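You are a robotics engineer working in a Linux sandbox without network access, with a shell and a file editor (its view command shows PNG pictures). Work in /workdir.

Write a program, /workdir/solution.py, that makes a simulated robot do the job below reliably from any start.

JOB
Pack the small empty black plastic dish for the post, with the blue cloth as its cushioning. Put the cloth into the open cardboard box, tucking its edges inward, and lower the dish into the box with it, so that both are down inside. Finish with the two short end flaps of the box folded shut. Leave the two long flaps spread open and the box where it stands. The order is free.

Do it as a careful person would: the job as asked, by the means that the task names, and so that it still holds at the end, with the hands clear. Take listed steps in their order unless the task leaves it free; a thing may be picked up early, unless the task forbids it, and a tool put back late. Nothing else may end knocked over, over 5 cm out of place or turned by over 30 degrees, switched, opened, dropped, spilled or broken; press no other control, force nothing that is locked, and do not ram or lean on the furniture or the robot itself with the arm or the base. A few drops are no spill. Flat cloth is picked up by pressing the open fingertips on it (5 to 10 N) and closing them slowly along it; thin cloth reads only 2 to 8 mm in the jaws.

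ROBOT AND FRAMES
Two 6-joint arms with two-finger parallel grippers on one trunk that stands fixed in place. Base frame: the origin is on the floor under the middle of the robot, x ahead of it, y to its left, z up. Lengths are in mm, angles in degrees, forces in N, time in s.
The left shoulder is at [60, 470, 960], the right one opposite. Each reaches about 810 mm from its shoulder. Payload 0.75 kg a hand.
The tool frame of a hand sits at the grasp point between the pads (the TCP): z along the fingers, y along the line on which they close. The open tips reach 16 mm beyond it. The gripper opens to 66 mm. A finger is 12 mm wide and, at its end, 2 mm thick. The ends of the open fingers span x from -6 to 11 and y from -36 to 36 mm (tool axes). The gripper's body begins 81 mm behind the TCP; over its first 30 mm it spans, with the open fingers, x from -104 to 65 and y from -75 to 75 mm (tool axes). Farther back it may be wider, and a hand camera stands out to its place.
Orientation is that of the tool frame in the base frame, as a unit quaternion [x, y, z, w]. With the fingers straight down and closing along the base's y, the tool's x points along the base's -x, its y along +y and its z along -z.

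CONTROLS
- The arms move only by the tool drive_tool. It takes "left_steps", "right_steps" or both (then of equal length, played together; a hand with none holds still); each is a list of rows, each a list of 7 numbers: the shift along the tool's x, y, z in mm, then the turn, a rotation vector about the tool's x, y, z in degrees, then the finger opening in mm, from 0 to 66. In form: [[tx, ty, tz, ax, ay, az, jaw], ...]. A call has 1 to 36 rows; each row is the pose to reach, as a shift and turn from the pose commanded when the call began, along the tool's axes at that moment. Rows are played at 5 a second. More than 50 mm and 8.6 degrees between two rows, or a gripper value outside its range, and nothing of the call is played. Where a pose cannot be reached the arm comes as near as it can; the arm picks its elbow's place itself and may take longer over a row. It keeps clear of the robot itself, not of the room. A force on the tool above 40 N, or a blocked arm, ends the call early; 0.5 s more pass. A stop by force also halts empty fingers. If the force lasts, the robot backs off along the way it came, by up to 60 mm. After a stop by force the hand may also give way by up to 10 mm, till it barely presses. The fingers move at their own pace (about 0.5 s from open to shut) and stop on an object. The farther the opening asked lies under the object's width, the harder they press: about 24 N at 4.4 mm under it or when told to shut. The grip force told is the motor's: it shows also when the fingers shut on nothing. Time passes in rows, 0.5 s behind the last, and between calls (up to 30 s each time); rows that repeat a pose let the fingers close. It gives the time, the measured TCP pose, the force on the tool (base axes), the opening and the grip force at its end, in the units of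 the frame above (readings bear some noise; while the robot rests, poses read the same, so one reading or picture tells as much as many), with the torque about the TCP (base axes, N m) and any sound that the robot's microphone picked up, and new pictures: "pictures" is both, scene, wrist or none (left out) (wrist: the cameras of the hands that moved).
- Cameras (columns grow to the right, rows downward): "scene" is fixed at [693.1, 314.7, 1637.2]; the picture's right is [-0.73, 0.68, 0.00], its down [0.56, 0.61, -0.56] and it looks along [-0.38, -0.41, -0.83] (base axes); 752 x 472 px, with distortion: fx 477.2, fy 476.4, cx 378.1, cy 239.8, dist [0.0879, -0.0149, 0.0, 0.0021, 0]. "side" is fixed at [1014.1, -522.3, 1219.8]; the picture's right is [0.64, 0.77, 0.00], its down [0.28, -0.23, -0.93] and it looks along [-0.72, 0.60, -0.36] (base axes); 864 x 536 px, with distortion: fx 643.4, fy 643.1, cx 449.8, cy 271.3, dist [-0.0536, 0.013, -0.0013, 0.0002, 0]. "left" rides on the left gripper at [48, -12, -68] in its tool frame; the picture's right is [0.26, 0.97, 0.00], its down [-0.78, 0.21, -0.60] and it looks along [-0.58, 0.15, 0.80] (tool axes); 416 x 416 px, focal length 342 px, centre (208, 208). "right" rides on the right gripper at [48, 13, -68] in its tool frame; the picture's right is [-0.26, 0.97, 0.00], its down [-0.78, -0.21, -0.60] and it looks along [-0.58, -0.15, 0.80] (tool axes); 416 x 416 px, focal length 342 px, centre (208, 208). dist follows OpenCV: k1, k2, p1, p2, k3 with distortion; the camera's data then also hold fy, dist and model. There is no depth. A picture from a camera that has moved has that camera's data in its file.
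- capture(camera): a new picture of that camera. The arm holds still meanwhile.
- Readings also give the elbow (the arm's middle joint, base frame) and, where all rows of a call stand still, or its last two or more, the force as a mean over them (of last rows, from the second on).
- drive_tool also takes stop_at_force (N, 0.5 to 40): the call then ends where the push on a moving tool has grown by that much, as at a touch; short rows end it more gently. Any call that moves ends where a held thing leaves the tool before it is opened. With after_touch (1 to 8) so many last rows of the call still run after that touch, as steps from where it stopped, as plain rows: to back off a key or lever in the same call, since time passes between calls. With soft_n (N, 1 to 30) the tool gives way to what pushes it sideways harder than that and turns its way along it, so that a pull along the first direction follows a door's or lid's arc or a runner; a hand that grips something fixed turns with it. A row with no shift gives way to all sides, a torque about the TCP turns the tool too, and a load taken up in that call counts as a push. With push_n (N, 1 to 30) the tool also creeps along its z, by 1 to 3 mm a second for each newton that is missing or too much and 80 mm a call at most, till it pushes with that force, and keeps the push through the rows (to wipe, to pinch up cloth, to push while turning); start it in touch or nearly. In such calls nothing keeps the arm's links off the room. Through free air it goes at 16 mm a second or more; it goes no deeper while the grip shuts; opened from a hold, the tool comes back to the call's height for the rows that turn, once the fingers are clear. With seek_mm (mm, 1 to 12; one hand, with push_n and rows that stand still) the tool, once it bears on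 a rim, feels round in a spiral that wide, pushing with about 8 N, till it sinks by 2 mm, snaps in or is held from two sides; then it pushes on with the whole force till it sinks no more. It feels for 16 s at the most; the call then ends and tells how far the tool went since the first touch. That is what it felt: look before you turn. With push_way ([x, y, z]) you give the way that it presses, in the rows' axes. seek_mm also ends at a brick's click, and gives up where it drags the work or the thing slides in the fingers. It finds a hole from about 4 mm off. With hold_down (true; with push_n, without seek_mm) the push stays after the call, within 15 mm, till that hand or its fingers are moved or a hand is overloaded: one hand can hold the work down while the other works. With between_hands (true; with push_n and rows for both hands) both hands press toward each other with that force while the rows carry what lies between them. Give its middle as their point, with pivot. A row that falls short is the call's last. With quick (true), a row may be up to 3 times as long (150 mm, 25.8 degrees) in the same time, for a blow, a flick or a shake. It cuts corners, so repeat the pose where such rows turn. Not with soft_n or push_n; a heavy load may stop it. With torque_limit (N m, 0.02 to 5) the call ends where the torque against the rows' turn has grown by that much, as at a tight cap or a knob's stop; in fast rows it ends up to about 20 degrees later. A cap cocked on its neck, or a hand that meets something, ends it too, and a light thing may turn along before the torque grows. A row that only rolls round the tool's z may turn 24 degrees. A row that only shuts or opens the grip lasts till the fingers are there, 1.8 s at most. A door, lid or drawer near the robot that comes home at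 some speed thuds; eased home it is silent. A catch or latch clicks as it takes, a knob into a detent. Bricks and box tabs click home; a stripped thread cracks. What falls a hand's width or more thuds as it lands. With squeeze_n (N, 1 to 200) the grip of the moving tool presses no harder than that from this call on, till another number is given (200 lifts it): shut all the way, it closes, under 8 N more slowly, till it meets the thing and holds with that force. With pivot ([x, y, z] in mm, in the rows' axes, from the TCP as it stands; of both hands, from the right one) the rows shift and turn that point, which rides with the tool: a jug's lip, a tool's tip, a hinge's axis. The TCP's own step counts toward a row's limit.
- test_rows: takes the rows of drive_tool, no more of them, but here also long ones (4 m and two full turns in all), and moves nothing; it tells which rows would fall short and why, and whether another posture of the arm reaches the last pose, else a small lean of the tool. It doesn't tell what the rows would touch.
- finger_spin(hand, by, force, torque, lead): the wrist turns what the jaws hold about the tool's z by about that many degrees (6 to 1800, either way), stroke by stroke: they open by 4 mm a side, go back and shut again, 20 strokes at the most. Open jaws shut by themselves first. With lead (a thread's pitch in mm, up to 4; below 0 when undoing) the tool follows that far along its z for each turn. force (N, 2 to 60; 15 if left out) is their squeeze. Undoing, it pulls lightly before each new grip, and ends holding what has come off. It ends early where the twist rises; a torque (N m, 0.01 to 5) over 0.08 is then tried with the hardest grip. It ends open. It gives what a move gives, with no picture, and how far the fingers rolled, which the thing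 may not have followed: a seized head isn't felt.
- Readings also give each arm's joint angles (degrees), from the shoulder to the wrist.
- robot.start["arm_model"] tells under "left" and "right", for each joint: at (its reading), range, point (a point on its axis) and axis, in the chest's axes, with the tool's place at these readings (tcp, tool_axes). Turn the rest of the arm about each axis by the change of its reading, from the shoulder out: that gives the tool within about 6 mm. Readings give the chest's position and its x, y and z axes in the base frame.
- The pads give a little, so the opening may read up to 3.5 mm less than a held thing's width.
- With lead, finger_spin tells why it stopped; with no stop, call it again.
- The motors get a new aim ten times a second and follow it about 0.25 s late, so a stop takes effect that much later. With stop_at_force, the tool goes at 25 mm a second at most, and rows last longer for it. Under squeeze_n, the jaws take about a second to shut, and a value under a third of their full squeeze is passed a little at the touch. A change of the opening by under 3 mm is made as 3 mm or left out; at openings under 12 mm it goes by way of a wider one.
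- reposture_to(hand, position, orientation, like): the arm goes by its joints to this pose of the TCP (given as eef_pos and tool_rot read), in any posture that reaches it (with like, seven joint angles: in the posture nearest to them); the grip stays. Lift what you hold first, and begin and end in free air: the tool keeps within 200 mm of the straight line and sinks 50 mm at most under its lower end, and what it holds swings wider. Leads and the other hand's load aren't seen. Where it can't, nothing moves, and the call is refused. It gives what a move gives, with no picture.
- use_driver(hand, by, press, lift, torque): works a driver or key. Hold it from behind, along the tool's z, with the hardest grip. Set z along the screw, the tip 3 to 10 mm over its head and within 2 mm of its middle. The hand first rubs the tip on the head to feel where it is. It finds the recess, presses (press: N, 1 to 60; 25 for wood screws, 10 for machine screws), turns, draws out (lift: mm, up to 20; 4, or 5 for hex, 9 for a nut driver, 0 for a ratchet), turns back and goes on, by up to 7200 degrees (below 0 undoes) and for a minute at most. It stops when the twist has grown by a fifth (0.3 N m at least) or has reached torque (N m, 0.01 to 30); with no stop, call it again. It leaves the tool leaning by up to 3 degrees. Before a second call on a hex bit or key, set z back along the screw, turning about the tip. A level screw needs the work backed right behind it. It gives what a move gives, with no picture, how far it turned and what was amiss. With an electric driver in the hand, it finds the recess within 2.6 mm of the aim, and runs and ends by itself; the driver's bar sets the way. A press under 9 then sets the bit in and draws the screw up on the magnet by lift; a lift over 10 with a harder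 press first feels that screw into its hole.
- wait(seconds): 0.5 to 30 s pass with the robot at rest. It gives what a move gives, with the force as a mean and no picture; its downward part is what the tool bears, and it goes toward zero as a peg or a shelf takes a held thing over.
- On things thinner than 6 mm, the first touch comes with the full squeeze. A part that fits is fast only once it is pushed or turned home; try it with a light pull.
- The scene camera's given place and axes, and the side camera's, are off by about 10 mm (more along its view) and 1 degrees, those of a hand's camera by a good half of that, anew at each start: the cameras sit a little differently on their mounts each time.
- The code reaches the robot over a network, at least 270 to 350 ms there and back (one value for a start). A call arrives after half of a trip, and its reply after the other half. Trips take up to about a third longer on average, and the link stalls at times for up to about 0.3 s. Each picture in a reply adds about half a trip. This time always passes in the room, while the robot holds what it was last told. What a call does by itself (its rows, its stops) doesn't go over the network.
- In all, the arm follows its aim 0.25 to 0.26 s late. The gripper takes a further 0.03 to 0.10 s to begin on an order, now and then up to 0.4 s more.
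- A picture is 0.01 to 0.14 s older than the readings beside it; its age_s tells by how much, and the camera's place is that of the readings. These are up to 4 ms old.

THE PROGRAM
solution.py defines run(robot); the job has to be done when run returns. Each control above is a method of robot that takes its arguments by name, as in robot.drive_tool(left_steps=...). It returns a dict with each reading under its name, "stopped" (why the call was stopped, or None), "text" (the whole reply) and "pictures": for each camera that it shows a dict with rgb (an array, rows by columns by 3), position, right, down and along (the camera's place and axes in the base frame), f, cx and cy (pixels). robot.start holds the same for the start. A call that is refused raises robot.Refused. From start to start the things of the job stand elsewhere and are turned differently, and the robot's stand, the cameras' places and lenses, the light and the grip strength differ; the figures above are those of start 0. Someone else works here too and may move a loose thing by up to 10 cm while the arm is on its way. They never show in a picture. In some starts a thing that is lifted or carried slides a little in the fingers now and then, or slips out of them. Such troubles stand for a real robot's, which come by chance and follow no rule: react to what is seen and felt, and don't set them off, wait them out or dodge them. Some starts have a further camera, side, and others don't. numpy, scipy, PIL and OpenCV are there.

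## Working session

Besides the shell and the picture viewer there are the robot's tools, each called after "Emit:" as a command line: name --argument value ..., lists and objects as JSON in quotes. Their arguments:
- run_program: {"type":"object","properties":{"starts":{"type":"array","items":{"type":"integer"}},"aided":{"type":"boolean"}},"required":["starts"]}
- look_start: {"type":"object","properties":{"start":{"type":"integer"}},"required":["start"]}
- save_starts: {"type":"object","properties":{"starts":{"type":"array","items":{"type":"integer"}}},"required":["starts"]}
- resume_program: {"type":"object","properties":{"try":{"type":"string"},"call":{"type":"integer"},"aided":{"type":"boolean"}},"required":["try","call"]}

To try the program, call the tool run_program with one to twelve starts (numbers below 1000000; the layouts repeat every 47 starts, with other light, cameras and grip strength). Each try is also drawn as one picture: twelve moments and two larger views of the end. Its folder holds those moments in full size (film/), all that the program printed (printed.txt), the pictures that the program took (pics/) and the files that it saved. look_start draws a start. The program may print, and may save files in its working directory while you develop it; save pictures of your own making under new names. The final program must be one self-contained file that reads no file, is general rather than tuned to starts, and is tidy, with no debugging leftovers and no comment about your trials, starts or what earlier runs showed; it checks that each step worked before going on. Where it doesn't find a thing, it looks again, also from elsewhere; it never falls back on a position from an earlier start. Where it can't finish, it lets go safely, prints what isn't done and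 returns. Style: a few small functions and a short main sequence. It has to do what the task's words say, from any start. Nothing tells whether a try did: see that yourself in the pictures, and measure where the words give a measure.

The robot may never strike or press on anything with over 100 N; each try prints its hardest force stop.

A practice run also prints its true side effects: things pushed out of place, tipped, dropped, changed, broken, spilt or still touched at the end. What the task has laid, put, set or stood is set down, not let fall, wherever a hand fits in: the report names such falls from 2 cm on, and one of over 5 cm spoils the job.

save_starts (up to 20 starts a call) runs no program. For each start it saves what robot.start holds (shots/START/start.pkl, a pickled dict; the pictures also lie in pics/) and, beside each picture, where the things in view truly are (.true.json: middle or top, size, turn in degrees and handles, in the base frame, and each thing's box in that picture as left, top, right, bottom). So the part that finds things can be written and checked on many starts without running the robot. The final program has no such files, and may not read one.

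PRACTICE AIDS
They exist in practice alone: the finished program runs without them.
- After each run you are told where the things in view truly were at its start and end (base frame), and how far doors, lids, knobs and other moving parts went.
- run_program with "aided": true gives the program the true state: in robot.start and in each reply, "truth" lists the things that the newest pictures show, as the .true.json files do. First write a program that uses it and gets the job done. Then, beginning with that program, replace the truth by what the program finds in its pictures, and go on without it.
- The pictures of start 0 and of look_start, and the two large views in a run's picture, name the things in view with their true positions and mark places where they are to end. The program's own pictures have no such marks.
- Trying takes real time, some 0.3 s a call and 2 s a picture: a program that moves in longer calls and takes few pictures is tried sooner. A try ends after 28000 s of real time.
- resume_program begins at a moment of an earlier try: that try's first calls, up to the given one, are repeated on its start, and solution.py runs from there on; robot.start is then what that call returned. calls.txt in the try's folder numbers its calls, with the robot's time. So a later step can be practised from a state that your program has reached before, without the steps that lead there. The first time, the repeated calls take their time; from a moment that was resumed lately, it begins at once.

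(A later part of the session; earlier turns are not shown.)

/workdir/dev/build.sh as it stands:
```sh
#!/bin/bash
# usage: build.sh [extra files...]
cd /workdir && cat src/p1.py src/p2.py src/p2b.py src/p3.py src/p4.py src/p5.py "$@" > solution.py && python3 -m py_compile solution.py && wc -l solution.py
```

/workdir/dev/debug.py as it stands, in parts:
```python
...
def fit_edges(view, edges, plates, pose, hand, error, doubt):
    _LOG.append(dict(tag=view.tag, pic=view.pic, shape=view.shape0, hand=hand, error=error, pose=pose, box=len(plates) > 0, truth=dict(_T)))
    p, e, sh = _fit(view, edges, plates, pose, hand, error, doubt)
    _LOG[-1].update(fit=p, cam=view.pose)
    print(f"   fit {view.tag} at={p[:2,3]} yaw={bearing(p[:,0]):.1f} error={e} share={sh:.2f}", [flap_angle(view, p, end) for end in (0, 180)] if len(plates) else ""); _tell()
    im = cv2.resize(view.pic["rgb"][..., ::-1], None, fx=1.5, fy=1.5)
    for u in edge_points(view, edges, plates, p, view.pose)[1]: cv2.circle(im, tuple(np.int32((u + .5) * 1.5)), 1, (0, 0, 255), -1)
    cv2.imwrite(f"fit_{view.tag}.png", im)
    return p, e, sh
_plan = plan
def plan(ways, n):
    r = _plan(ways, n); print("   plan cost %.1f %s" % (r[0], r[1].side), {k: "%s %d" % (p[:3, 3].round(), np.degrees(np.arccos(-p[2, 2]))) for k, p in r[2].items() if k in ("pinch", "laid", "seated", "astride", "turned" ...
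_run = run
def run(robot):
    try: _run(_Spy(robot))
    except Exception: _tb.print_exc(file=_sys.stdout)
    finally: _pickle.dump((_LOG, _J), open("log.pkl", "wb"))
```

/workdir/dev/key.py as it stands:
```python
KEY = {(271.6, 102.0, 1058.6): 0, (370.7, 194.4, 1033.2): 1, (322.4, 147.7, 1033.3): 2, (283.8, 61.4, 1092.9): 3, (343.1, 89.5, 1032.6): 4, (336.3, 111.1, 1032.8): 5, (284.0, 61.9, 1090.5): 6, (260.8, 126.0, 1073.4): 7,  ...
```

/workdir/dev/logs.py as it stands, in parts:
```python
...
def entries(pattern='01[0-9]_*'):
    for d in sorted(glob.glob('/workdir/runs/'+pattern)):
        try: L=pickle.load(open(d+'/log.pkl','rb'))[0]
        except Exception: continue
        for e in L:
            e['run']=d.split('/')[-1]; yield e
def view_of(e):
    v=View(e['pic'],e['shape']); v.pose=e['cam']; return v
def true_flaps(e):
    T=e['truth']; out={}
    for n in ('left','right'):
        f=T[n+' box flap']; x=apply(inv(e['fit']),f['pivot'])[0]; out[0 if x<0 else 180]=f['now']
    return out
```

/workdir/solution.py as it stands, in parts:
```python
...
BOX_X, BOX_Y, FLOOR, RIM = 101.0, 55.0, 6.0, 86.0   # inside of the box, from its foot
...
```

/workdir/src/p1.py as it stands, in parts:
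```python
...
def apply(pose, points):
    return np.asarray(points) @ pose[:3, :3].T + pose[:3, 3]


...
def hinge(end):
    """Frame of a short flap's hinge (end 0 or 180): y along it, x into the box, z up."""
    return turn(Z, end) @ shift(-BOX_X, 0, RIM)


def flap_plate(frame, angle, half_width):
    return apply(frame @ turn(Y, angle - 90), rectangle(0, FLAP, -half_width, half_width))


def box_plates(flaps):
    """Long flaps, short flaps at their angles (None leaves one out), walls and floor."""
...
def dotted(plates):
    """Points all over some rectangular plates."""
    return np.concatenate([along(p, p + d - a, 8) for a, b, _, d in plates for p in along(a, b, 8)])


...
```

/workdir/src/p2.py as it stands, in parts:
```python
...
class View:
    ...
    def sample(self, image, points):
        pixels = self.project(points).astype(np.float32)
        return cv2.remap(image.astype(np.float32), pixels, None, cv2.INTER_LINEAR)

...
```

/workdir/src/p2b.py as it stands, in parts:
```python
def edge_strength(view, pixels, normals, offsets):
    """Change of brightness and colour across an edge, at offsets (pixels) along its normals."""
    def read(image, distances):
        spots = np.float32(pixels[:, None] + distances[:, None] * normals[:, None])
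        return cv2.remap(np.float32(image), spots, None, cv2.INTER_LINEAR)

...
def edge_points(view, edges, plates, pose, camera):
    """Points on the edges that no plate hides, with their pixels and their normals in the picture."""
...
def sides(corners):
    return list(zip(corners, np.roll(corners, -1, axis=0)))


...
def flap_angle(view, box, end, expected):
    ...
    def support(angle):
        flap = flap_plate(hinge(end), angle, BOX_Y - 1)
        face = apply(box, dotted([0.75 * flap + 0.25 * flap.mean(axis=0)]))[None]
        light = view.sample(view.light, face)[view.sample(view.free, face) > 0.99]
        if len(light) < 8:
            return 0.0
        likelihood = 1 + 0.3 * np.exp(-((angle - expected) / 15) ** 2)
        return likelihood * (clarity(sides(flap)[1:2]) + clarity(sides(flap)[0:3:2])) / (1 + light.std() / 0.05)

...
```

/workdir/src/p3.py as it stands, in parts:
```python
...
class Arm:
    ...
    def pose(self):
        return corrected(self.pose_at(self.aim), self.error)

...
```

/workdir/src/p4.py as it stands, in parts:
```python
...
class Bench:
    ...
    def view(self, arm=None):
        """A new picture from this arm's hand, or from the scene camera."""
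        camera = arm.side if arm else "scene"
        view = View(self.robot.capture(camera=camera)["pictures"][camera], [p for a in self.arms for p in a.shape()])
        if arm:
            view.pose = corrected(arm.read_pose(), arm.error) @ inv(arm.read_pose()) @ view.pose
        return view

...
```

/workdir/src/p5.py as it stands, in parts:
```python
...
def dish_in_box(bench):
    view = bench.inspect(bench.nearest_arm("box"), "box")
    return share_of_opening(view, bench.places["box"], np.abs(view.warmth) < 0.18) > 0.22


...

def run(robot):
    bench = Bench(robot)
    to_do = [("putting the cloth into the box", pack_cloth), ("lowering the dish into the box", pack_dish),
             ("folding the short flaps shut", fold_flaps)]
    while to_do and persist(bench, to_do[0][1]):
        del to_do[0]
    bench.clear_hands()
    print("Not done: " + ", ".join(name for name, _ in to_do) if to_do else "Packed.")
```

```bash
cd /workdir && cat dev/t12.py dev/logs.py dev/sum.py; head -c 600 dev/key.py; ls runs | tail -30
```

```text
from logs import *
import itertools
bad=[]
for run,es in itertools.groupby(entries('01[012]*'),lambda e:e['run']):
    out=[]
    for e in es:
        if not(e.get('box') and 'fit' in e): continue
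        v=view_of(e); B=e['fit']; T=e['truth']; tf=true_flaps(e)
        if max(tf.values())<0:
            c=norm(np.subtract(T['wiping cloth']['centre'],T['open cardboard box']['centre'])[:2])<80; d=norm(np.subtract(T['small plastic tub']['centre'],T['open cardboard box']['centre'])[:2])<80
            s=f"{'C' if c else ''}{'D' if d else ''}:b{share_of_opening(v,B,v.blue())*100:.0f} n{share_of_opening(v,B,np.abs(v.warmth)<.18)*100:.0f}"
            if c and not d: s+=f" o{overhang(v,B,15)[0]*100:.1f}/{len(overhang(v,B,15)[1])}/{overhang(v,B,25)[0]*100:.1f}"
            if c or d or not out: out.append(s)
        for end in tf:
            if v.sample(v.free,apply(B,dotted([flap_plate(hinge(end),tf[end],54)]))[None]).mean()>.8:
                for ex in (-30,90):
                    if ex==-30 and tf[end]>0: continue
                    a=flap_angle(v,B,end,ex)
                    if abs(a-tf[end])>(5 if tf[end]>60 else 12): bad.append((run[4:],e['tag'][:3],ex,tf[end],a))
    print(run[4:],' | '.join(out))
print(bad)
import pickle,glob,sys,numpy as np
exec(''.join(open(f'/workdir/src/{p}.py').read() for p in ('p1','p2','p2b','p3','p4','p5')))
np.set_printoptions(precision=2,suppress=True,linewidth=200)
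def entries(pattern='01[0-9]_*'):
    for d in sorted(glob.glob('/workdir/runs/'+pattern)):
        try: L=pickle.load(open(d+'/log.pkl','rb'))[0]
        except Exception: continue
        for e in L:
            e['run']=d.split('/')[-1]; yield e
def view_of(e):
    v=View(e['pic'],e['shape']); v.pose=e['cam']; return v
def true_flaps(e):
    T=e['truth']; out={}
    for n in ('left','right'):
        f=T[n+' box flap']; x=apply(inv(e['fit']),f['pivot'])[0]; out[0 if x<0 else 180]=f['now']
    return out
import sys,re,glob
for d in sys.argv[1:]:
    L=[l for l in open(d+'/printed.txt').read().split('\n') if l.strip()]
    print(d.split('/')[1], re.sub(r"'path': \[.*?\], ","",L[0])[:90])
    last='';prev=None;out=[]
    for l in L:
        if l.startswith('#'): last=l.split()[2]
        m=re.search(r"TRUE box \[([-\d.]+), ([-\d.]+).*flaps \[([-\d.]+), ([-\d.]+).*'dish', \[.*?\], '\[(.*?)\]', [-\d.]+, (\d+), \[([\d.]+), ([\d.]+)\]\) \('cloth', '\[(.*?)\]', ([\d.]+)",l)
        if m:
            g=m.groups(); dz=[round(float(v)) for v in g[4].split()]; c=[round(float(v)) for v in g[8].split()]
            if abs(dz[0])<100 and abs(dz[1])<50: s=f"d({dz[0]},{dz[1]}) top{float(g[7]):.0f} t{g[5]} c{float(g[9]):.0f}"
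            elif c[2]<60 and abs(c[0])<100 and abs(c[1])<50: s=f"cloth({c[0]},{c[1]}) top{float(g[9]):.0f} fl{float(g[2]):.0f}/{float(g[3]):.0f}"
            else: continue
            if s!=prev: out.append(last[:5]+':'+s)
            prev=s
    print('    ',' | '.join(out))

KEY = {(271.6, 102.0, 1058.6): 0, (370.7, 194.4, 1033.2): 1, (322.4, 147.7, 1033.3): 2, (283.8, 61.4, 1092.9): 3, (343.1, 89.5, 1032.6): 4, (336.3, 111.1, 1032.8): 5, (284.0, 61.9, 1090.5): 6, (260.8, 126.0, 1073.4): 7, (262.3, 124.4, 1099.7): 8, (269.8, 108.0, 1073.8): 9, (315.2, 161.5, 1097.4): 10, (336.6, 109.8, 1031.7): 11, (315.9, 275.1, 1160.6): 12, (331.8, 125.1, 1032.9): 13, (352.3, 226.0, 1033.3): 14, (279.4, 78.2, 1059.8): 15, (315.0, 162.2, 1032.8): 16, (327.3, 135.5, 1032.5): 17, (346.9, 72.3, 1031.2): 18, (336.4, 111.1, 1032.0): 19, (279.7, 80.1, 1078.4): 20, (352.5, 36.2, 1031.3004_start2
005_start4
006_start4
006_start7
007_start4
008_start4
009_start30
010_start0
010_start4
011_start19
011_start36
011_start39
011_start4
011_start5
011_start7
012_start1
012_start10
012_start11
012_start12
012_start13
012_start14
012_start15
012_start16
012_start3
012_start6
012_start8
012_start9
```

```bash
cd /workdir/dev && cat > t13.py <<'E'
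from logs import *
import itertools
def curve(view, box, end):
    def clarity(edges):
        _, pixels, normals = edge_points(view, edges, box_plates({}), box, view.pose)
        if len(pixels) < 6: return 0.0
        strength = edge_strength(view, pixels, normals, np.array([-0.7, 0.7])).mean(axis=1)
        return np.mean(strength / (strength + 0.15))
    def support(angle):
        flap = flap_plate(hinge(end), angle, BOX_Y - 1)
        face = apply(box, dotted([0.75 * flap + 0.25 * flap.mean(axis=0)]))[None]
        light = view.sample(view.light, face)[view.sample(view.free, face) > 0.99]
        if len(light) < 8: return 0.0
        return (clarity(sides(flap)[1:2]) + clarity(sides(flap)[0:3:2])) / (1 + light.std() / 0.05)
    A=np.arange(-82,97,2); return A,np.array([support(a) for a in A])
for e in entries('01[012]*'):
    if not(e.get('box') and 'fit' in e): continue
    v=view_of(e); B=e['fit']; tf=true_flaps(e)
    for end in tf:
        if tf[end]>0:
            vis=v.sample(v.free,apply(B,dotted([flap_plate(hinge(end),tf[end],54)]))[None]).mean()
            A,S=curve(v,B,end); eye=apply(inv(B@hinge(end)),v.pose[:3,3])
            print(e['run'],e['tag'],end,'true',tf[end],'vis %.1f'%vis,'best',A[S.argmax()],'eye',eye.round(),(S[A>=70]*100).round().astype(int))
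E
python3 t13.py
```

```text
010_start4 066_right 0 true 90.0 vis 1.0 best 86 eye [-47. -41. 290.] [76 77 78 82 85 88 89 90 91 90 87 84 75 61]
010_start4 068_right 0 true 90.0 vis 1.0 best 88 eye [-44. -38. 291.] [81 82 83 86 89 93 95 96 97 99 98 93 85 71]
010_start4 079_right 180 true 90.0 vis 1.0 best 90 eye [240.  33. 294.] [ 42  43  45  47  47  48  56  75  94 104 106 105 102  97]
010_start4 079_right 0 true 89.1 vis 1.0 best 86 eye [-38. -33. 294.] [85 87 89 91 93 95 96 96 97 96 95 92 83 69]
012_start1 069_right 0 true 90.0 vis 0.8 best 92 eye [ 209. -108.  308.] [25 26 28 31 35 41 52 66 75 79 79 80 78 72]
012_start1 071_right 0 true 90.0 vis 1.0 best 92 eye [ 196. -117.  293.] [24 28 30 32 35 42 51 66 77 80 82 85 81 75]
012_start1 082_right 0 true 90.0 vis 0.9 best 92 eye [ 198. -117.  288.] [21 24 26 30 34 39 49 64 78 83 85 86 82 76]
012_start1 082_right 180 true 90.0 vis 1.0 best 86 eye [  4. 117. 288.] [ 80  86  90  94  98 101 102 103 103 102  99  91  78  62]
012_start10 060_left 0 true 88.6 vis 1.0 best 90 eye [ 92. 174. 280.] [ 28  34  42  57  79  97 108 113 116 116 117 107 100  93]
012_start10 062_left 0 true 88.6 vis 0.9 best 88 eye [ 99. 166. 279.] [ 29  32  40  54  76  95 107 113 116 116 115 106  98  92]
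012_start10 073_left 0 true 87.6 vis 0.8 best 86 eye [117. 176. 277.] [ 18  21  29  42  64  87 101 111 113 112 110  92  87  84]
012_start10 073_left 180 true 90.0 vis 1.0 best 90 eye [  85. -176.  277.] [ 25  32  42  58  75  89 100 105 108 108 109 106  98  90]
012_start11 064_left 0 true 76.4 vis 0.9 best 82 eye [ 49.  70. 272.] [41 56 69 77 84 87 88 88 87 85 84 83 82 80]
012_start11 066_left 0 true 76.4 vis 1.0 best 80 eye [ 93. 130. 268.] [38 53 71 86 93 95 95 94 93 93 92 79 74 73]
012_start11 080_left 0 true 76.4 vis 0.9 best 80 eye [104. 117. 244.] [23 31 50 70 83 87 86 85 82 80 78 69 65 64]
012_start12 063_left 0 true 90.0 vis 1.0 best 92 eye [206. 109. 289.] [ 29  33  38  38  41  50  65  89 105 111 113 114 110 102]
012_start12 065_left 0 true 90.0 vis 1.0 best 92 eye [207. 106. 292.] [ 29  35  38  39  44  50  65  88 105 112 113 113 110 101]
012_start12 076_left 0 true 90.0 vis 1.0 best 92 eye [214. 105. 289.] [ 27  31  35  38  43  48  57  79  98 108 112 115 112 104]
012_start12 076_left 180 true 90.0 vis 1.0 best 90 eye [ -12. -105.  289.] [ 97 100 103 107 111 115 118 119 120 120 123 119 109  90]
012_start14 061_left 0 true 90.0 vis 0.8 best 90 eye [117. 162. 286.] [ 20  23  29  39  58  79  93 100 103 104 106  98  92  85]
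012_start14 063_left 0 true 90.0 vis 0.9 best 90 eye [114. 158. 287.] [ 23  27  31  44  62  81  95 101 104 104 105 100  92  85]
012_start14 074_left 0 true 90.0 vis 0.5 best 88 eye [142. 162. 280.] [ 25  27  29  35  41  64  87 101 107 109 105  97  87  78]
012_start15 061_right 0 true 90.0 vis 1.0 best 86 eye [-52.  72. 286.] [ 90  93  96 102 108 113 117 120 122 121 121 115 100  77]
012_start15 063_right 0 true 90.0 vis 1.0 best 90 eye [-31.  71. 295.] [103 104 105 108 112 114 117 118 120 120 120 117 108  92]
012_start15 074_right 180 true 90.0 vis 1.0 best 90 eye [236. -73. 290.] [ 46  47  48  50  53  56  60  76  98 109 113 112 108  99]
012_start15 074_right 0 true 87.2 vis 1.0 best 84 eye [-34.  73. 290.] [105 106 108 110 113 114 116 117 116 116 113 103  88  66]
012_start16 061_left 0 true 78.1 vis 0.9 best 80 eye [ 87. 161. 287.] [53 71 84 91 94 94 93 91 90 89 88 72 68 65]
012_start16 063_left 0 true 78.1 vis 0.9 best 78 eye [ 85. 156. 288.] [60 77 88 95 97 97 95 93 91 90 89 76 69 66]
012_start16 074_left 0 true 78.3 vis 1.0 best 80 eye [ 64. 165. 283.] [57 71 82 89 93 94 93 91 90 89 88 75 71 69]
012_start16 074_left 180 true 79.1 vis 0.9 best 80 eye [ 138. -165.  283.] [32 44 64 81 90 94 94 92 89 85 78 50 35 27]
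012_start3 065_right 0 true 90.0 vis 1.0 best 86 eye [121. 149. 290.] [ 30  32  36  42  54  74  91 101 104 104 102 100  94  86]
012_start3 067_right 0 true 90.0 vis 1.0 best 86 eye [126. 149. 297.] [ 33  36  39  45  56  75  95 104 108 108 106 103  97  89]
012_start3 078_right 180 true 90.0 vis 1.0 best 86 eye [  71. -145.  289.] [ 40  53  69  86  99 108 114 116 116 115 116 112 104  98]
012_start3 078_right 0 true 90.0 vis 0.9 best 88 eye [131. 145. 289.] [ 30  34  37  43  51  66  88 101 107 109 106 102  93  82]
012_start6 063_right 0 true 90.0 vis 1.0 best 86 eye [-50. -37. 289.] [ 88  90  94  98 103 106 108 109 111 109 107 101  89  70]
012_start6 065_right 0 true 90.0 vis 1.0 best 86 eye [-45. -35. 294.] [ 97  99 102 106 110 112 114 115 116 115 113 109  98  79]
012_start6 076_right 0 true 90.0 vis 0.4 best 94 eye [  8. -27. 293.] [107 116 118 123 126 127 128 129 132 129 131 131 134 126]
012_start8 064_left 0 true 90.0 vis 0.9 best 90 eye [  85. -146.  292.] [ 28  33  44  61  80  94 104 109 112 111 113 109  96  88]
012_start8 066_left 0 true 90.0 vis 0.9 best 86 eye [  79. -149.  288.] [ 28  35  51  70  87 100 105 109 112 110 112 106  94  86]
012_start8 079_left 0 true 90.0 vis 1.0 best 90 eye [ 102. -159.  305.] [ 33  37  44  55  72  89 100 106 109 109 112 108 102  94]
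012_start9 061_right 0 true 90.0 vis 1.0 best 86 eye [-41. -50. 289.] [ 87  88  90  94  97 100 102 104 105 104 104 101  92  77]
012_start9 063_right 0 true 90.0 vis 1.0 best 86 eye [-41. -51. 294.] [ 88  89  91  95  99 101 103 105 107 106 105 103  95  80]
012_start9 074_right 0 true 89.3 vis 1.0 best 86 eye [-40. -58. 293.] [ 90  91  93  97 101 105 106 107 109 108 107 104  96  81]
012_start9 074_right 180 true 86.0 vis 1.0 best 88 eye [242.  58. 293.] [34 36 37 37 38 46 63 78 84 85 85 81 68 45]
```

```bash
cd /workdir && python3 - <<'E'
import re
p='src/p2b.py'; s=open(p).read()
s=s.replace("likelihood = 1 + 0.3 * np.exp(-((angle - expected) / 15) ** 2)","likelihood = 1.3 if abs(angle - expected) < 20 else 1.0")
open(p,'w').write(s)
p='src/p5.py'; s=open(p).read()
s=s.replace("np.abs(view.warmth) < 0.18) > 0.22","np.abs(view.warmth) < 0.18) > 0.15")
open(p,'w').write(s)
p='dev/debug.py'; s=open(p).read()
s=s.replace("[flap_angle(view, p, end) for end in (0, 180)] if len(plates) else \"\"","")
s=s.replace('''    r = _plan(ways, n); print("   plan cost %.1f %s" % (r[0], r[1].side), {k: "%s %d" % (p[:3, 3].round(), np.degrees(np.arccos(-p[2, 2]))) for k, p in r[2].items() if k in ("pinch", "laid", "seated", "astride", "turned")}); return r''',
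'''    r = _plan(ways, n); print("   plan %s" % r[0].side, {k: "%s %d" % (p[:3, 3].round(), np.degrees(np.arccos(-p[2, 2]))) for k, p in r[1].items() if k in ("pinch", "laid", "seated", "astride", "turned", "down")}); return r
_fa = flap_angle
def flap_angle(view, box, end, expected):
    a = _fa(view, box, end, expected); print("   flap", end, "expected", expected, "reads", a); return a
_so = share_of_opening
def share_of_opening(*a):
    r = _so(*a); print("   share %.2f" % r); return r
_oh = overhang
def overhang(*a):
    r = _oh(*a); print("   overhang %.3f %d" % (r[0], len(r[1]))); return r''')
s=s.replace('''    finally: _pickle.dump((_LOG, _J), open("log.pkl", "wb"))''','''    finally: _pickle.dump((_LOG, _J), open("log.pkl", "wb")); print("\\n" * 2500)''')
s=s.replace('''def run(robot):
    try:''','''def run(robot):
    if "_variant" in globals(): _variant(KEY.get(tuple(robot.start["left_eef_pos"])))
    try:''')
open(p,'w').write(s)
E
cat > dev/v1.py <<'E'

_SNAP = ("release",)
def _variant(n):
    global FACE
    FACE = 0
    print("start", n, "FACE", FACE)
E
dev/build.sh dev/key.py dev/v1.py dev/debug.py; tail -5 dev/key.py | cut -c1-100; grep -n "KEY" dev/x2.py | head
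```

```text
991 solution.py

KEY = {(271.6, 102.0, 1058.6): 0, (370.7, 194.4, 1033.2): 1, (322.4, 147.7, 1033.3): 2, (283.8, 61.4
69:    V = VARS[STARTS.index(KEY[tuple(robot.start["left_eef_pos"])]) % len(VARS)]; print(V)
```

Emit:
run_program --starts '[1,3,4,11,12,14,21,24,26,32,38,43]' --aided true

```text
start 1: the program ran to its end; ended at 184 s after 75 calls; force stops 0; side effects: none; picture: runs/013_start1/film.png
truly, at the start (base frame, mm): wiping cloth middle [632.0, -21.0, 764.0], its own corners [[486.0, 103.0, 764.0], [506.0, -157.0, 765.0], [768.0, -141.0, 764.0], [749.0, 119.0, 765.0]], 100% lying open; box top [372.0, -2.0, 767.0], turned -90.0 degrees; small plastic tub middle [392.0, 185.0, 780.0], turned -5.0 degrees; left box flap middle [371.0, 114.0, 870.0], turned to -30.0 degrees (shut 90.0, open -12.0); right box flap middle [373.0, -118.0, 870.0], turned to -30.0 degrees (shut 90.0, open -12.0); front box flap middle [290.0, -3.0, 854.0], turned to -80.0 degrees (shut 90.0, open -12.0); rear box flap middle [454.0, -1.0, 854.0], turned to -80.0 degrees (shut 90.0, open -12.0); open cardboard box middle [372.0, -2.0, 804.0], turned -90.0 degrees
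truly, at the end (base frame, mm): wiping cloth middle [373.0, -2.0, 787.0], its own corners [[367.0, 54.0, 773.0], [404.0, -91.0, 823.0], [375.0, -89.0, 772.0], [313.0, 76.0, 776.0]], 28% lying open; box top [369.0, 6.0, 767.0], turned -87.0 degrees; small plastic tub middle [370.0, 8.0, 814.0], turned 2.0 degrees; left box flap middle [365.0, 80.0, 849.0], turned to 88.8 degrees (shut 90.0, open -12.0); right box flap middle [373.0, -68.0, 848.0], turned to 90.0 degrees (shut 90.0, open -12.0)
truly, parts that move: left box flap turns from 90 (shut) to -12 (open) degrees: -30 at the start, -30.2 to 88.8 on the way, 88.8 at the end; right box flap turns from 90 (shut) to -12 (open) degrees: -30 at the start, -30.1 to 90 on the way, 90 at the end; front box flap turns from 90 (shut) to -12 (open) degrees: -80 at the start, -80 to -80 on the way, -80 at the end; rear box flap turns from 90 (shut) to -12 (open) degrees: -80 at the start, -80 to -80 on the way, -80 at the end

start 3: the program ran to its end; ended at 184 s after 76 calls; force stops 0; side effects: box rear was changed; picture: runs/013_start3/film.png
truly, at the start (base frame, mm): wiping cloth middle [573.0, -250.0, 764.0], its own corners [[558.0, -59.0, 764.0], [388.0, -256.0, 765.0], [585.0, -430.0, 764.0], [755.0, -234.0, 765.0]], 100% lying open; box top [419.0, -45.0, 767.0], turned -41.0 degrees; small plastic tub middle [569.0, 49.0, 780.0], turned 25.0 degrees; left box flap middle [331.0, 30.0, 870.0], turned to -30.0 degrees (shut 90.0, open -12.0); right box flap middle [506.0, -121.0, 870.0], turned to -30.0 degrees (shut 90.0, open -12.0); front box flap middle [365.0, -107.0, 854.0], turned to -80.0 degrees (shut 90.0, open -12.0); rear box flap middle [472.0, 17.0, 854.0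], turned to -80.0 degrees (shut 90.0, open -12.0); open cardboard box middle [419.0, -45.0, 804.0], turned -41.0 degrees
truly, at the end (base frame, mm): wiping cloth middle [431.0, -53.0, 784.0], its own corners [[501.0, -109.0, 776.0], [396.0, 32.0, 771.0], [368.0, 20.0, 774.0], [471.0, -115.0, 769.0]], 27% lying open; box top [429.0, -46.0, 767.0], turned -43.0 degrees; small plastic tub middle [440.0, -44.0, 815.0], turned 45.0 degrees; left box flap middle [376.0, 4.0, 848.0], turned to 90.0 degrees (shut 90.0, open -12.0); right box flap middle [483.0, -97.0, 848.0], turned to 90.0 degrees (shut 90.0, open -12.0); front box flap middle [373.0, -106.0, 854.0], turned to -80.0 degrees (shut 90.0, open -12.0)
truly, parts that move: left box flap turns from 90 (shut) to -12 (open) degrees: -30 at the start, -30.3 to 90 on the way, 90 at the end; right box flap turns from 90 (shut) to -12 (open) degrees: -30 at the start, -30.1 to 90 on the way, 90 at the end; front box flap turns from 90 (shut) to -12 (open) degrees: -80 at the start, -80 to -80 on the way, -80 at the end; rear box flap turns from 90 (shut) to -12 (open) degrees: -80 at the start, -80 to -64.5 on the way, -66.4 at the end

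start 4: the program ran to its end; ended at 196 s after 79 calls; force stops 1, the hardest at 40 N; side effects: none; picture: runs/013_start4/film.png
truly, at the start (base frame, mm): wiping cloth middle [573.0, -250.0, 764.0], its own corners [[558.0, -59.0, 764.0], [388.0, -256.0, 765.0], [585.0, -430.0, 764.0], [755.0, -234.0, 765.0]], 100% lying open; box top [386.0, -85.0, 767.0], turned -161.0 degrees; small plastic tub middle [542.0, 96.0, 780.0], turned -29.0 degrees; left box flap middle [495.0, -47.0, 870.0], turned to -30.0 degrees (shut 90.0, open -12.0); right box flap middle [277.0, -123.0, 870.0], turned to -30.0 degrees (shut 90.0, open -12.0); front box flap middle [359.0, -8.0, 854.0], turned to -80.0 degrees (shut 90.0, open -12.0); rear box flap middle [413.0, -162.0, 854.0], turned to -80.0 degrees (shut 90.0, open -12.0); open cardboard box middle [386.0, -85.0, 804.0], turned -161.0 degrees
truly, at the end (base frame, mm): wiping cloth middle [393.0, -69.0, 786.0], its own corners [[353.0, -134.0, 775.0], [440.0, -31.0, 770.0], [445.0, -27.0, 771.0], [324.0, -77.0, 770.0]], 29% lying open; small plastic tub middle [367.0, -62.0, 818.0], turned 109.0 degrees; left box flap middle [458.0, -49.0, 848.0], turned to 90.0 degrees (shut 90.0, open -12.0); right box flap middle [317.0, -93.0, 848.0], turned to 90.0 degrees (shut 90.0, open -12.0); rear box flap middle [412.0, -150.0, 854.0], turned to -80.0 degrees (shut 90.0, open -12.0)
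truly, parts that move: left box flap turns from 90 (shut) to -12 (open) degrees: -30 at the start, -30.1 to 90 on the way, 90 at the end; right box flap turns from 90 (shut) to -12 (open) degrees: -30 at the start, -30.1 to 90 on the way, 90 at the end; front box flap turns from 90 (shut) to -12 (open) degrees: -80 at the start, -80 to -80 on the way, -80 at the end; rear box flap turns from 90 (shut) to -12 (open) degrees: -80 at the start, -80 to -80 on the way, -80 at the end

start 11: the program ran to its end; ended at 178 s after 76 calls; force stops 0; side effects: none; picture: runs/013_start11/film.png
truly, at the start (base frame, mm): wiping cloth middle [573.0, -179.0, 764.0], its own corners [[558.0, 12.0, 764.0], [388.0, -186.0, 765.0], [585.0, -360.0, 764.0], [755.0, -163.0, 765.0]], 100% lying open; box top [375.0, -23.0, 767.0], turned -131.0 degrees; small plastic tub middle [500.0, 153.0, 780.0], turned 150.0 degrees; left box flap middle [451.0, 65.0, 870.0], turned to -30.0 degrees (shut 90.0, open -12.0); right box flap middle [299.0, -110.0, 870.0], turned to -30.0 degrees (shut 90.0, open -12.0); front box flap middle [313.0, 31.0, 854.0], turned to -80.0 degrees (shut 90.0, open -12.0); rear box flap middle [437.0, -76.0, 854.0], turned to -80.0 degrees (shut 90.0, open -12.0); open cardboard box middle [375.0, -23.0, 804.0], turned -131.0 degrees
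truly, at the end (base frame, mm): wiping cloth middle [374.0, -29.0, 786.0], its own corners [[380.0, 51.0, 802.0], [297.0, -56.0, 770.0], [294.0, -71.0, 771.0], [443.0, -2.0, 771.0]], 26% lying open; box top [390.0, -22.0, 767.0], turned -128.0 degrees; small plastic tub middle [402.0, -26.0, 812.0], turned 142.0 degrees; left box flap middle [435.0, 37.0, 848.0], turned to 90.0 degrees (shut 90.0, open -12.0); right box flap middle [344.0, -80.0, 849.0], turned to 88.6 degrees (shut 90.0, open -12.0); rear box flap middle [454.0, -72.0, 854.0], turned to -80.0 degrees (shut 90.0, open -12.0)
truly, parts that move: left box flap turns from 90 (shut) to -12 (open) degrees: -30 at the start, -30.3 to 90 on the way, 90 at the end; right box flap turns from 90 (shut) to -12 (open) degrees: -30 at the start, -30.1 to 90 on the way, 88.6 at the end; front box flap turns from 90 (shut) to -12 (open) degrees: -80 at the start, -80 to -80 on the way, -80 at the end; rear box flap turns from 90 (shut) to -12 (open) degrees: -80 at the start, -80 to -80 on the way, -80 at the end

start 12: the program ran to its end; ended at 199 s after 88 calls; force stops 0; side effects: none; picture: runs/013_start12/film.png
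truly, at the start (base frame, mm): wiping cloth middle [682.0, 128.0, 764.0], its own corners [[536.0, 253.0, 764.0], [556.0, -7.0, 765.0], [818.0, 9.0, 764.0], [799.0, 268.0, 765.0]], 100% lying open; box top [421.0, 74.0, 767.0], turned 105.0 degrees; small plastic tub middle [530.0, 338.0, 780.0], turned -1.0 degrees; left box flap middle [450.0, -38.0, 870.0], turned to -30.0 degrees (shut 90.0, open -12.0); right box flap middle [392.0, 186.0, 870.0], turned to -30.0 degrees (shut 90.0, open -12.0); rear box flap middle [342.0, 53.0, 854.0], turned to -80.0 degrees (shut 90.0, open -12.0); front box flap middle [500.0, 95.0, 854.0], turned to -80.0 degrees (shut 90.0, open -12.0); open cardboard box middle [421.0, 74.0, 804.0], turned 105.0 degrees
truly, at the end (base frame, mm): wiping cloth middle [429.0, 53.0, 785.0], its own corners [[399.0, -44.0, 787.0], [361.0, 98.0, 770.0], [362.0, 146.0, 770.0], [427.0, -40.0, 779.0]], 28% lying open; box top [421.0, 59.0, 767.0], turned 100.0 degrees; small plastic tub middle [410.0, 51.0, 812.0], turned 9.0 degrees; left box flap middle [435.0, -13.0, 848.0], turned to 90.0 degrees (shut 90.0, open -12.0); right box flap middle [408.0, 132.0, 848.0], turned to 90.0 degrees (shut 90.0, open -12.0); rear box flap middle [341.0, 45.0, 854.0], turned to -80.0 degrees (shut 90.0, open -12.0)
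truly, parts that move: left box flap turns from 90 (shut) to -12 (open) degrees: -30 at the start, -30.1 to 90 on the way, 90 at the end; right box flap turns from 90 (shut) to -12 (open) degrees: -30 at the start, -30.2 to 90 on the way, 90 at the end; rear box flap turns from 90 (shut) to -12 (open) degrees: -80 at the start, -80 to -80 on the way, -80 at the end; front box flap turns from 90 (shut) to -12 (open) degrees: -80 at the start, -80 to -80 on the way, -80 at the end

start 14: the program ran to its end; ended at 203 s after 84 calls; force stops 0; side effects: none; picture: runs/013_start14/film.png
truly, at the start (base frame, mm): wiping cloth middle [732.0, 78.0, 764.0], its own corners [[586.0, 203.0, 764.0], [606.0, -57.0, 765.0], [868.0, -41.0, 764.0], [849.0, 218.0, 765.0]], 100% lying open; box top [474.0, 41.0, 767.0], turned 62.0 degrees; small plastic tub middle [573.0, 284.0, 780.0], turned -101.0 degrees; left box flap middle [420.0, -62.0, 870.0], turned to -30.0 degrees (shut 90.0, open -12.0); right box flap middle [528.0, 144.0, 870.0], turned to -30.0 degrees (shut 90.0, open -12.0); rear box flap middle [401.0, 79.0, 854.0], turned to -80.0 degrees (shut 90.0, open -12.0); front box flap middle [547.0, 3.0, 854.0], turned to -80.0 degrees (shut 90.0, open -12.0); open cardboard box middle [474.0, 41.0, 804.0], turned 62.0 degrees
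truly, at the end (base frame, mm): wiping cloth middle [457.0, 0.0, 787.0], its own corners [[444.0, 92.0, 793.0], [408.0, 30.0, 771.0], [456.0, -97.0, 770.0], [518.0, 11.0, 770.0]], 29% lying open; box top [453.0, 3.0, 767.0], turned 61.0 degrees; small plastic tub middle [445.0, -7.0, 809.0], turned 148.0 degrees; left box flap middle [417.0, -61.0, 848.0], turned to 90.0 degrees (shut 90.0, open -12.0); right box flap middle [489.0, 68.0, 848.0], turned to 90.0 degrees (shut 90.0, open -12.0)
truly, parts that move: left box flap turns from 90 (shut) to -12 (open) degrees: -30 at the start, -52.6 to 90 on the way, 90 at the end; right box flap turns from 90 (shut) to -12 (open) degrees: -30 at the start, -30.4 to 90 on the way, 90 at the end; rear box flap turns from 90 (shut) to -12 (open) degrees: -80 at the start, -80 to -80 on the way, -80 at the end; front box flap turns from 90 (shut) to -12 (open) degrees: -80 at the start, -80 to -80 on the way, -80 at the end

start 21: the program ran to its end; ended at 180 s after 74 calls; force stops 0; side effects: none; picture: runs/013_start21/film.png
truly, at the start (base frame, mm): wiping cloth middle [573.0, -250.0, 764.0], its own corners [[558.0, -59.0, 764.0], [388.0, -256.0, 765.0], [585.0, -430.0, 764.0], [755.0, -234.0, 765.0]], 100% lying open; small plastic tub middle [524.0, 35.0, 780.0], turned 84.0 degrees; left box flap middle [301.0, -248.0, 870.0], turned to -30.0 degrees (shut 90.0, open -12.0); right box flap middle [361.0, -24.0, 870.0], turned to -30.0 degrees (shut 90.0, open -12.0); rear box flap middle [252.0, -115.0, 854.0], turned to -80.0 degrees (shut 90.0, open -12.0); front box flap middle [410.0, -157.0, 854.0], turned to -80.0 degrees (shut 90.0, open -12.0); open cardboard box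 middle [331.0, -136.0, 804.0], turned 75.0 degrees
truly, at the end (base frame, mm): wiping cloth middle [337.0, -153.0, 786.0], its own corners [[336.0, -244.0, 770.0], [333.0, -66.0, 769.0], [330.0, -43.0, 770.0], [262.0, -204.0, 773.0]], 26% lying open; small plastic tub middle [317.0, -146.0, 815.0], turned -16.0 degrees; left box flap middle [310.0, -211.0, 849.0], turned to 89.8 degrees (shut 90.0, open -12.0); right box flap middle [351.0, -69.0, 848.0], turned to 90.0 degrees (shut 90.0, open -12.0); front box flap middle [409.0, -163.0, 854.0], turned to -80.0 degrees (shut 90.0, open -12.0); rear box flap middle [252.0, -117.0, 854.0], turned to -80.0 degrees (shut 90.0, open -12.0); open cardboard box middle [331.0, -140.0, 804.0], turned 74.0 degrees
truly, parts that move: left box flap turns from 90 (shut) to -12 (open) degrees: -30 at the start, -53.9 to 90 on the way, 89.8 at the end; right box flap turns from 90 (shut) to -12 (open) degrees: -30 at the start, -30.2 to 90 on the way, 90 at the end; rear box flap turns from 90 (shut) to -12 (open) degrees: -80 at the start, -80 to -80 on the way, -80 at the end; front box flap turns from 90 (shut) to -12 (open) degrees: -80 at the start, -80 to -80 on the way, -80 at the end

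start 24: the program ran to its end; ended at 182 s after 73 calls; force stops 0; side effects: none; picture: runs/013_start24/film.png
truly, at the start (base frame, mm): wiping cloth middle [682.0, 129.0, 764.0], its own corners [[536.0, 253.0, 764.0], [556.0, -7.0, 765.0], [818.0, 9.0, 764.0], [799.0, 269.0, 765.0]], 100% lying open; box top [472.0, 23.0, 767.0], turned 87.0 degrees; small plastic tub middle [583.0, 354.0, 780.0], turned -73.0 degrees; left box flap middle [465.0, -93.0, 870.0], turned to -30.0 degrees (shut 90.0, open -12.0); right box flap middle [479.0, 139.0, 870.0], turned to -30.0 degrees (shut 90.0, open -12.0); rear box flap middle [390.0, 28.0, 854.0], turned to -80.0 degrees (shut 90.0, open -12.0); front box flap middle [554.0, 18.0, 854.0], turned to -80.0 degrees (shut 90.0, open -12.0); open cardboard box middle [472.0, 23.0, 804.0], turned 87.0 degrees
truly, at the end (base frame, mm): wiping cloth middle [475.0, 23.0, 783.0], its own corners [[436.0, 111.0, 819.0], [494.0, -42.0, 769.0], [516.0, -77.0, 778.0], [529.0, 89.0, 769.0]], 29% lying open; box top [474.0, 12.0, 767.0], turned 88.0 degrees; small plastic tub middle [467.0, 1.0, 814.0], turned 170.0 degrees; left box flap middle [471.0, -62.0, 848.0], turned to 90.0 degrees (shut 90.0, open -12.0); right box flap middle [477.0, 86.0, 848.0], turned to 90.0 degrees (shut 90.0, open -12.0)
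truly, parts that move: left box flap turns from 90 (shut) to -12 (open) degrees: -30 at the start, -30.2 to 90 on the way, 90 at the end; right box flap turns from 90 (shut) to -12 (open) degrees: -30 at the start, -30.2 to 90 on the way, 90 at the end; rear box flap turns from 90 (shut) to -12 (open) degrees: -80 at the start, -80 to -80 on the way, -80 at the end; front box flap turns from 90 (shut) to -12 (open) degrees: -80 at the start, -80 to -80 on the way, -80 at the end

start 26: the program ran to its end; ended at 204 s after 75 calls; force stops 0; side effects: none; picture: runs/013_start26/film.png
truly, at the start (base frame, mm): wiping cloth middle [608.0, -214.0, 764.0], its own corners [[593.0, -24.0, 764.0], [424.0, -221.0, 765.0], [620.0, -395.0, 764.0], [790.0, -198.0, 765.0]], 100% lying open; box top [374.0, -111.0, 767.0], turned -150.0 degrees; small plastic tub middle [561.0, 58.0, 780.0], turned -39.0 degrees; left box flap middle [474.0, -53.0, 870.0], turned to -30.0 degrees (shut 90.0, open -12.0); right box flap middle [274.0, -169.0, 870.0], turned to -30.0 degrees (shut 90.0, open -12.0); rear box flap middle [415.0, -182.0, 854.0], turned to -80.0 degrees (shut 90.0, open -12.0); front box flap middle [333.0, -40.0, 854.0], turned to -80.0 degrees (shut 90.0, open -12.0); open cardboard box middle [374.0, -111.0, 804.0], turned -150.0 degrees
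truly, at the end (base frame, mm): wiping cloth middle [358.0, -75.0, 787.0], its own corners [[404.0, -45.0, 769.0], [418.0, -72.0, 782.0], [332.0, -101.0, 770.0], [315.0, -179.0, 822.0]], 24% lying open; small plastic tub middle [332.0, -87.0, 817.0], turned 130.0 degrees; left box flap middle [415.0, -40.0, 852.0], turned to 83.5 degrees (shut 90.0, open -12.0); right box flap middle [298.0, -132.0, 848.0], turned to 90.0 degrees (shut 90.0, open -12.0); rear box flap middle [402.0, -144.0, 870.0], turned to -41.1 degrees (shut 90.0, open -12.0)
truly, parts that move: left box flap turns from 90 (shut) to -12 (open) degrees: -30 at the start, -30.1 to 90 on the way, 83.5 at the end; right box flap turns from 90 (shut) to -12 (open) degrees: -30 at the start, -37.9 to 90 on the way, 90 at the end; rear box flap turns from 90 (shut) to -12 (open) degrees: -80 at the start, -80 to -39.9 on the way, -41.1 at the end; front box flap turns from 90 (shut) to -12 (open) degrees: -80 at the start, -80 to -80 on the way, -80 at the end

start 32: the program ran to its end; ended at 204 s after 84 calls; force stops 0; side effects: none; picture: runs/013_start32/film.png
truly, at the start (base frame, mm): wiping cloth middle [573.0, -320.0, 764.0], its own corners [[558.0, -130.0, 764.0], [388.0, -327.0, 765.0], [585.0, -501.0, 764.0], [755.0, -304.0, 765.0]], 100% lying open; box top [376.0, -144.0, 767.0], turned 35.0 degrees; small plastic tub middle [620.0, -66.0, 780.0], turned 8.0 degrees; left box flap middle [281.0, -211.0, 870.0], turned to -30.0 degrees (shut 90.0, open -12.0); right box flap middle [471.0, -78.0, 870.0], turned to -30.0 degrees (shut 90.0, open -12.0); rear box flap middle [329.0, -77.0, 854.0], turned to -80.0 degrees (shut 90.0, open -12.0);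 front box flap middle [423.0, -211.0, 854.0], turned to -80.0 degrees (shut 90.0, open -12.0); open cardboard box middle [376.0, -144.0, 804.0], turned 35.0 degrees
truly, at the end (base frame, mm): wiping cloth middle [388.0, -146.0, 788.0], its own corners [[345.0, -217.0, 775.0], [456.0, -88.0, 770.0], [448.0, -51.0, 770.0], [298.0, -181.0, 780.0]], 26% lying open; small plastic tub middle [394.0, -129.0, 817.0], turned -60.0 degrees; left box flap middle [324.0, -177.0, 848.0], turned to 90.0 degrees (shut 90.0, open -12.0); right box flap middle [453.0, -105.0, 848.0], turned to 90.0 degrees (shut 90.0, open -12.0); front box flap middle [428.0, -213.0, 854.0], turned to -80.0 degrees (shut 90.0, open -12.0); open cardboard box middle [388.0, -141.0, 804.0], turned 29.0 degrees; rear box flap middle [349.0, -70.0, 854.0], turned to -80.0 degrees (shut 90.0, open -12.0)
truly, parts that move: left box flap turns from 90 (shut) to -12 (open) degrees: -30 at the start, -30.1 to 90 on the way, 90 at the end; right box flap turns from 90 (shut) to -12 (open) degrees: -30 at the start, -30.1 to 90 on the way, 90 at the end; rear box flap turns from 90 (shut) to -12 (open) degrees: -80 at the start, -80 to -80 on the way, -80 at the end; front box flap turns from 90 (shut) to -12 (open) degrees: -80 at the start, -80 to -80 on the way, -80 at the end

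start 38: the program ran to its end; ended at 176 s after 74 calls; force stops 0; side effects: none; picture: runs/013_start38/film.png
truly, at the start (base frame, mm): wiping cloth middle [682.0, 128.0, 764.0], its own corners [[536.0, 253.0, 764.0], [556.0, -7.0, 765.0], [818.0, 9.0, 764.0], [799.0, 268.0, 765.0]], 100% lying open; box top [423.0, 75.0, 767.0], turned -113.0 degrees; small plastic tub middle [577.0, 350.0, 780.0], turned -6.0 degrees; left box flap middle [467.0, 182.0, 870.0], turned to -30.0 degrees (shut 90.0, open -12.0); right box flap middle [379.0, -32.0, 870.0], turned to -30.0 degrees (shut 90.0, open -12.0); front box flap middle [347.0, 106.0, 854.0], turned to -80.0 degrees (shut 90.0, open -12.0); rear box flap middle [499.0, 44.0, 854.0], turned to -80.0 degrees (shut 90.0, open -12.0); open cardboard box middle [423.0, 75.0, 804.0], turned -113.0 degrees
truly, at the end (base frame, mm): wiping cloth middle [418.0, 48.0, 784.0], its own corners [[362.0, -27.0, 776.0], [421.0, 116.0, 770.0], [436.0, 149.0, 770.0], [373.0, -27.0, 769.0]], 29% lying open; box top [422.0, 55.0, 767.0], turned -111.0 degrees; small plastic tub middle [414.0, 37.0, 811.0], turned -22.0 degrees; left box flap middle [449.0, 123.0, 848.0], turned to 90.0 degrees (shut 90.0, open -12.0); right box flap middle [395.0, -14.0, 848.0], turned to 90.0 degrees (shut 90.0, open -12.0); front box flap middle [346.0, 85.0, 854.0], turned to -80.0 degrees (shut 90.0, open -12.0)
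truly, parts that move: left box flap turns from 90 (shut) to -12 (open) degrees: -30 at the start, -30.2 to 90 on the way, 90 at the end; right box flap turns from 90 (shut) to -12 (open) degrees: -30 at the start, -30.1 to 90 on the way, 90 at the end; front box flap turns from 90 (shut) to -12 (open) degrees: -80 at the start, -80 to -80 on the way, -80 at the end; rear box flap turns from 90 (shut) to -12 (open) degrees: -80 at the start, -80 to -80 on the way, -80 at the end

start 43: the program ran to its end; ended at 196 s after 76 calls; force stops 0; side effects: none; picture: runs/013_start43/film.png
truly, at the start (base frame, mm): wiping cloth middle [644.0, -179.0, 764.0], its own corners [[629.0, 12.0, 764.0], [459.0, -185.0, 765.0], [656.0, -360.0, 764.0], [826.0, -163.0, 765.0]], 100% lying open; box top [471.0, -41.0, 767.0], turned 45.0 degrees; small plastic tub middle [562.0, 145.0, 780.0], turned -135.0 degrees; left box flap middle [388.0, -122.0, 870.0], turned to -30.0 degrees (shut 90.0, open -12.0); right box flap middle [553.0, 40.0, 870.0], turned to -30.0 degrees (shut 90.0, open -12.0); rear box flap middle [413.0, 17.0, 854.0], turned to -80.0 degrees (shut 90.0, open -12.0); front box flap middle [528.0, -99.0, 854.0], turned to -80.0 degrees (shut 90.0, open -12.0); open cardboard box middle [471.0, -41.0, 804.0], turned 45.0 degrees
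truly, at the end (base frame, mm): wiping cloth middle [467.0, -36.0, 783.0], its own corners [[511.0, 62.0, 770.0], [394.0, -81.0, 769.0], [388.0, -86.0, 775.0], [553.0, 27.0, 771.0]], 30% lying open; box top [468.0, -28.0, 767.0], turned 46.0 degrees; small plastic tub middle [466.0, -16.0, 811.0], turned 136.0 degrees; left box flap middle [417.0, -82.0, 850.0], turned to 86.5 degrees (shut 90.0, open -12.0); right box flap middle [519.0, 25.0, 848.0], turned to 90.0 degrees (shut 90.0, open -12.0)
truly, parts that move: left box flap turns from 90 (shut) to -12 (open) degrees: -30 at the start, -30.1 to 90 on the way, 86.5 at the end; right box flap turns from 90 (shut) to -12 (open) degrees: -30 at the start, -49.5 to 90 on the way, 90 at the end; rear box flap turns from 90 (shut) to -12 (open) degrees: -80 at the start, -80 to -80 on the way, -80 at the end; front box flap turns from 90 (shut) to -12 (open) degrees: -80 at the start, -80 to -80 on the way, -80 at the end
```

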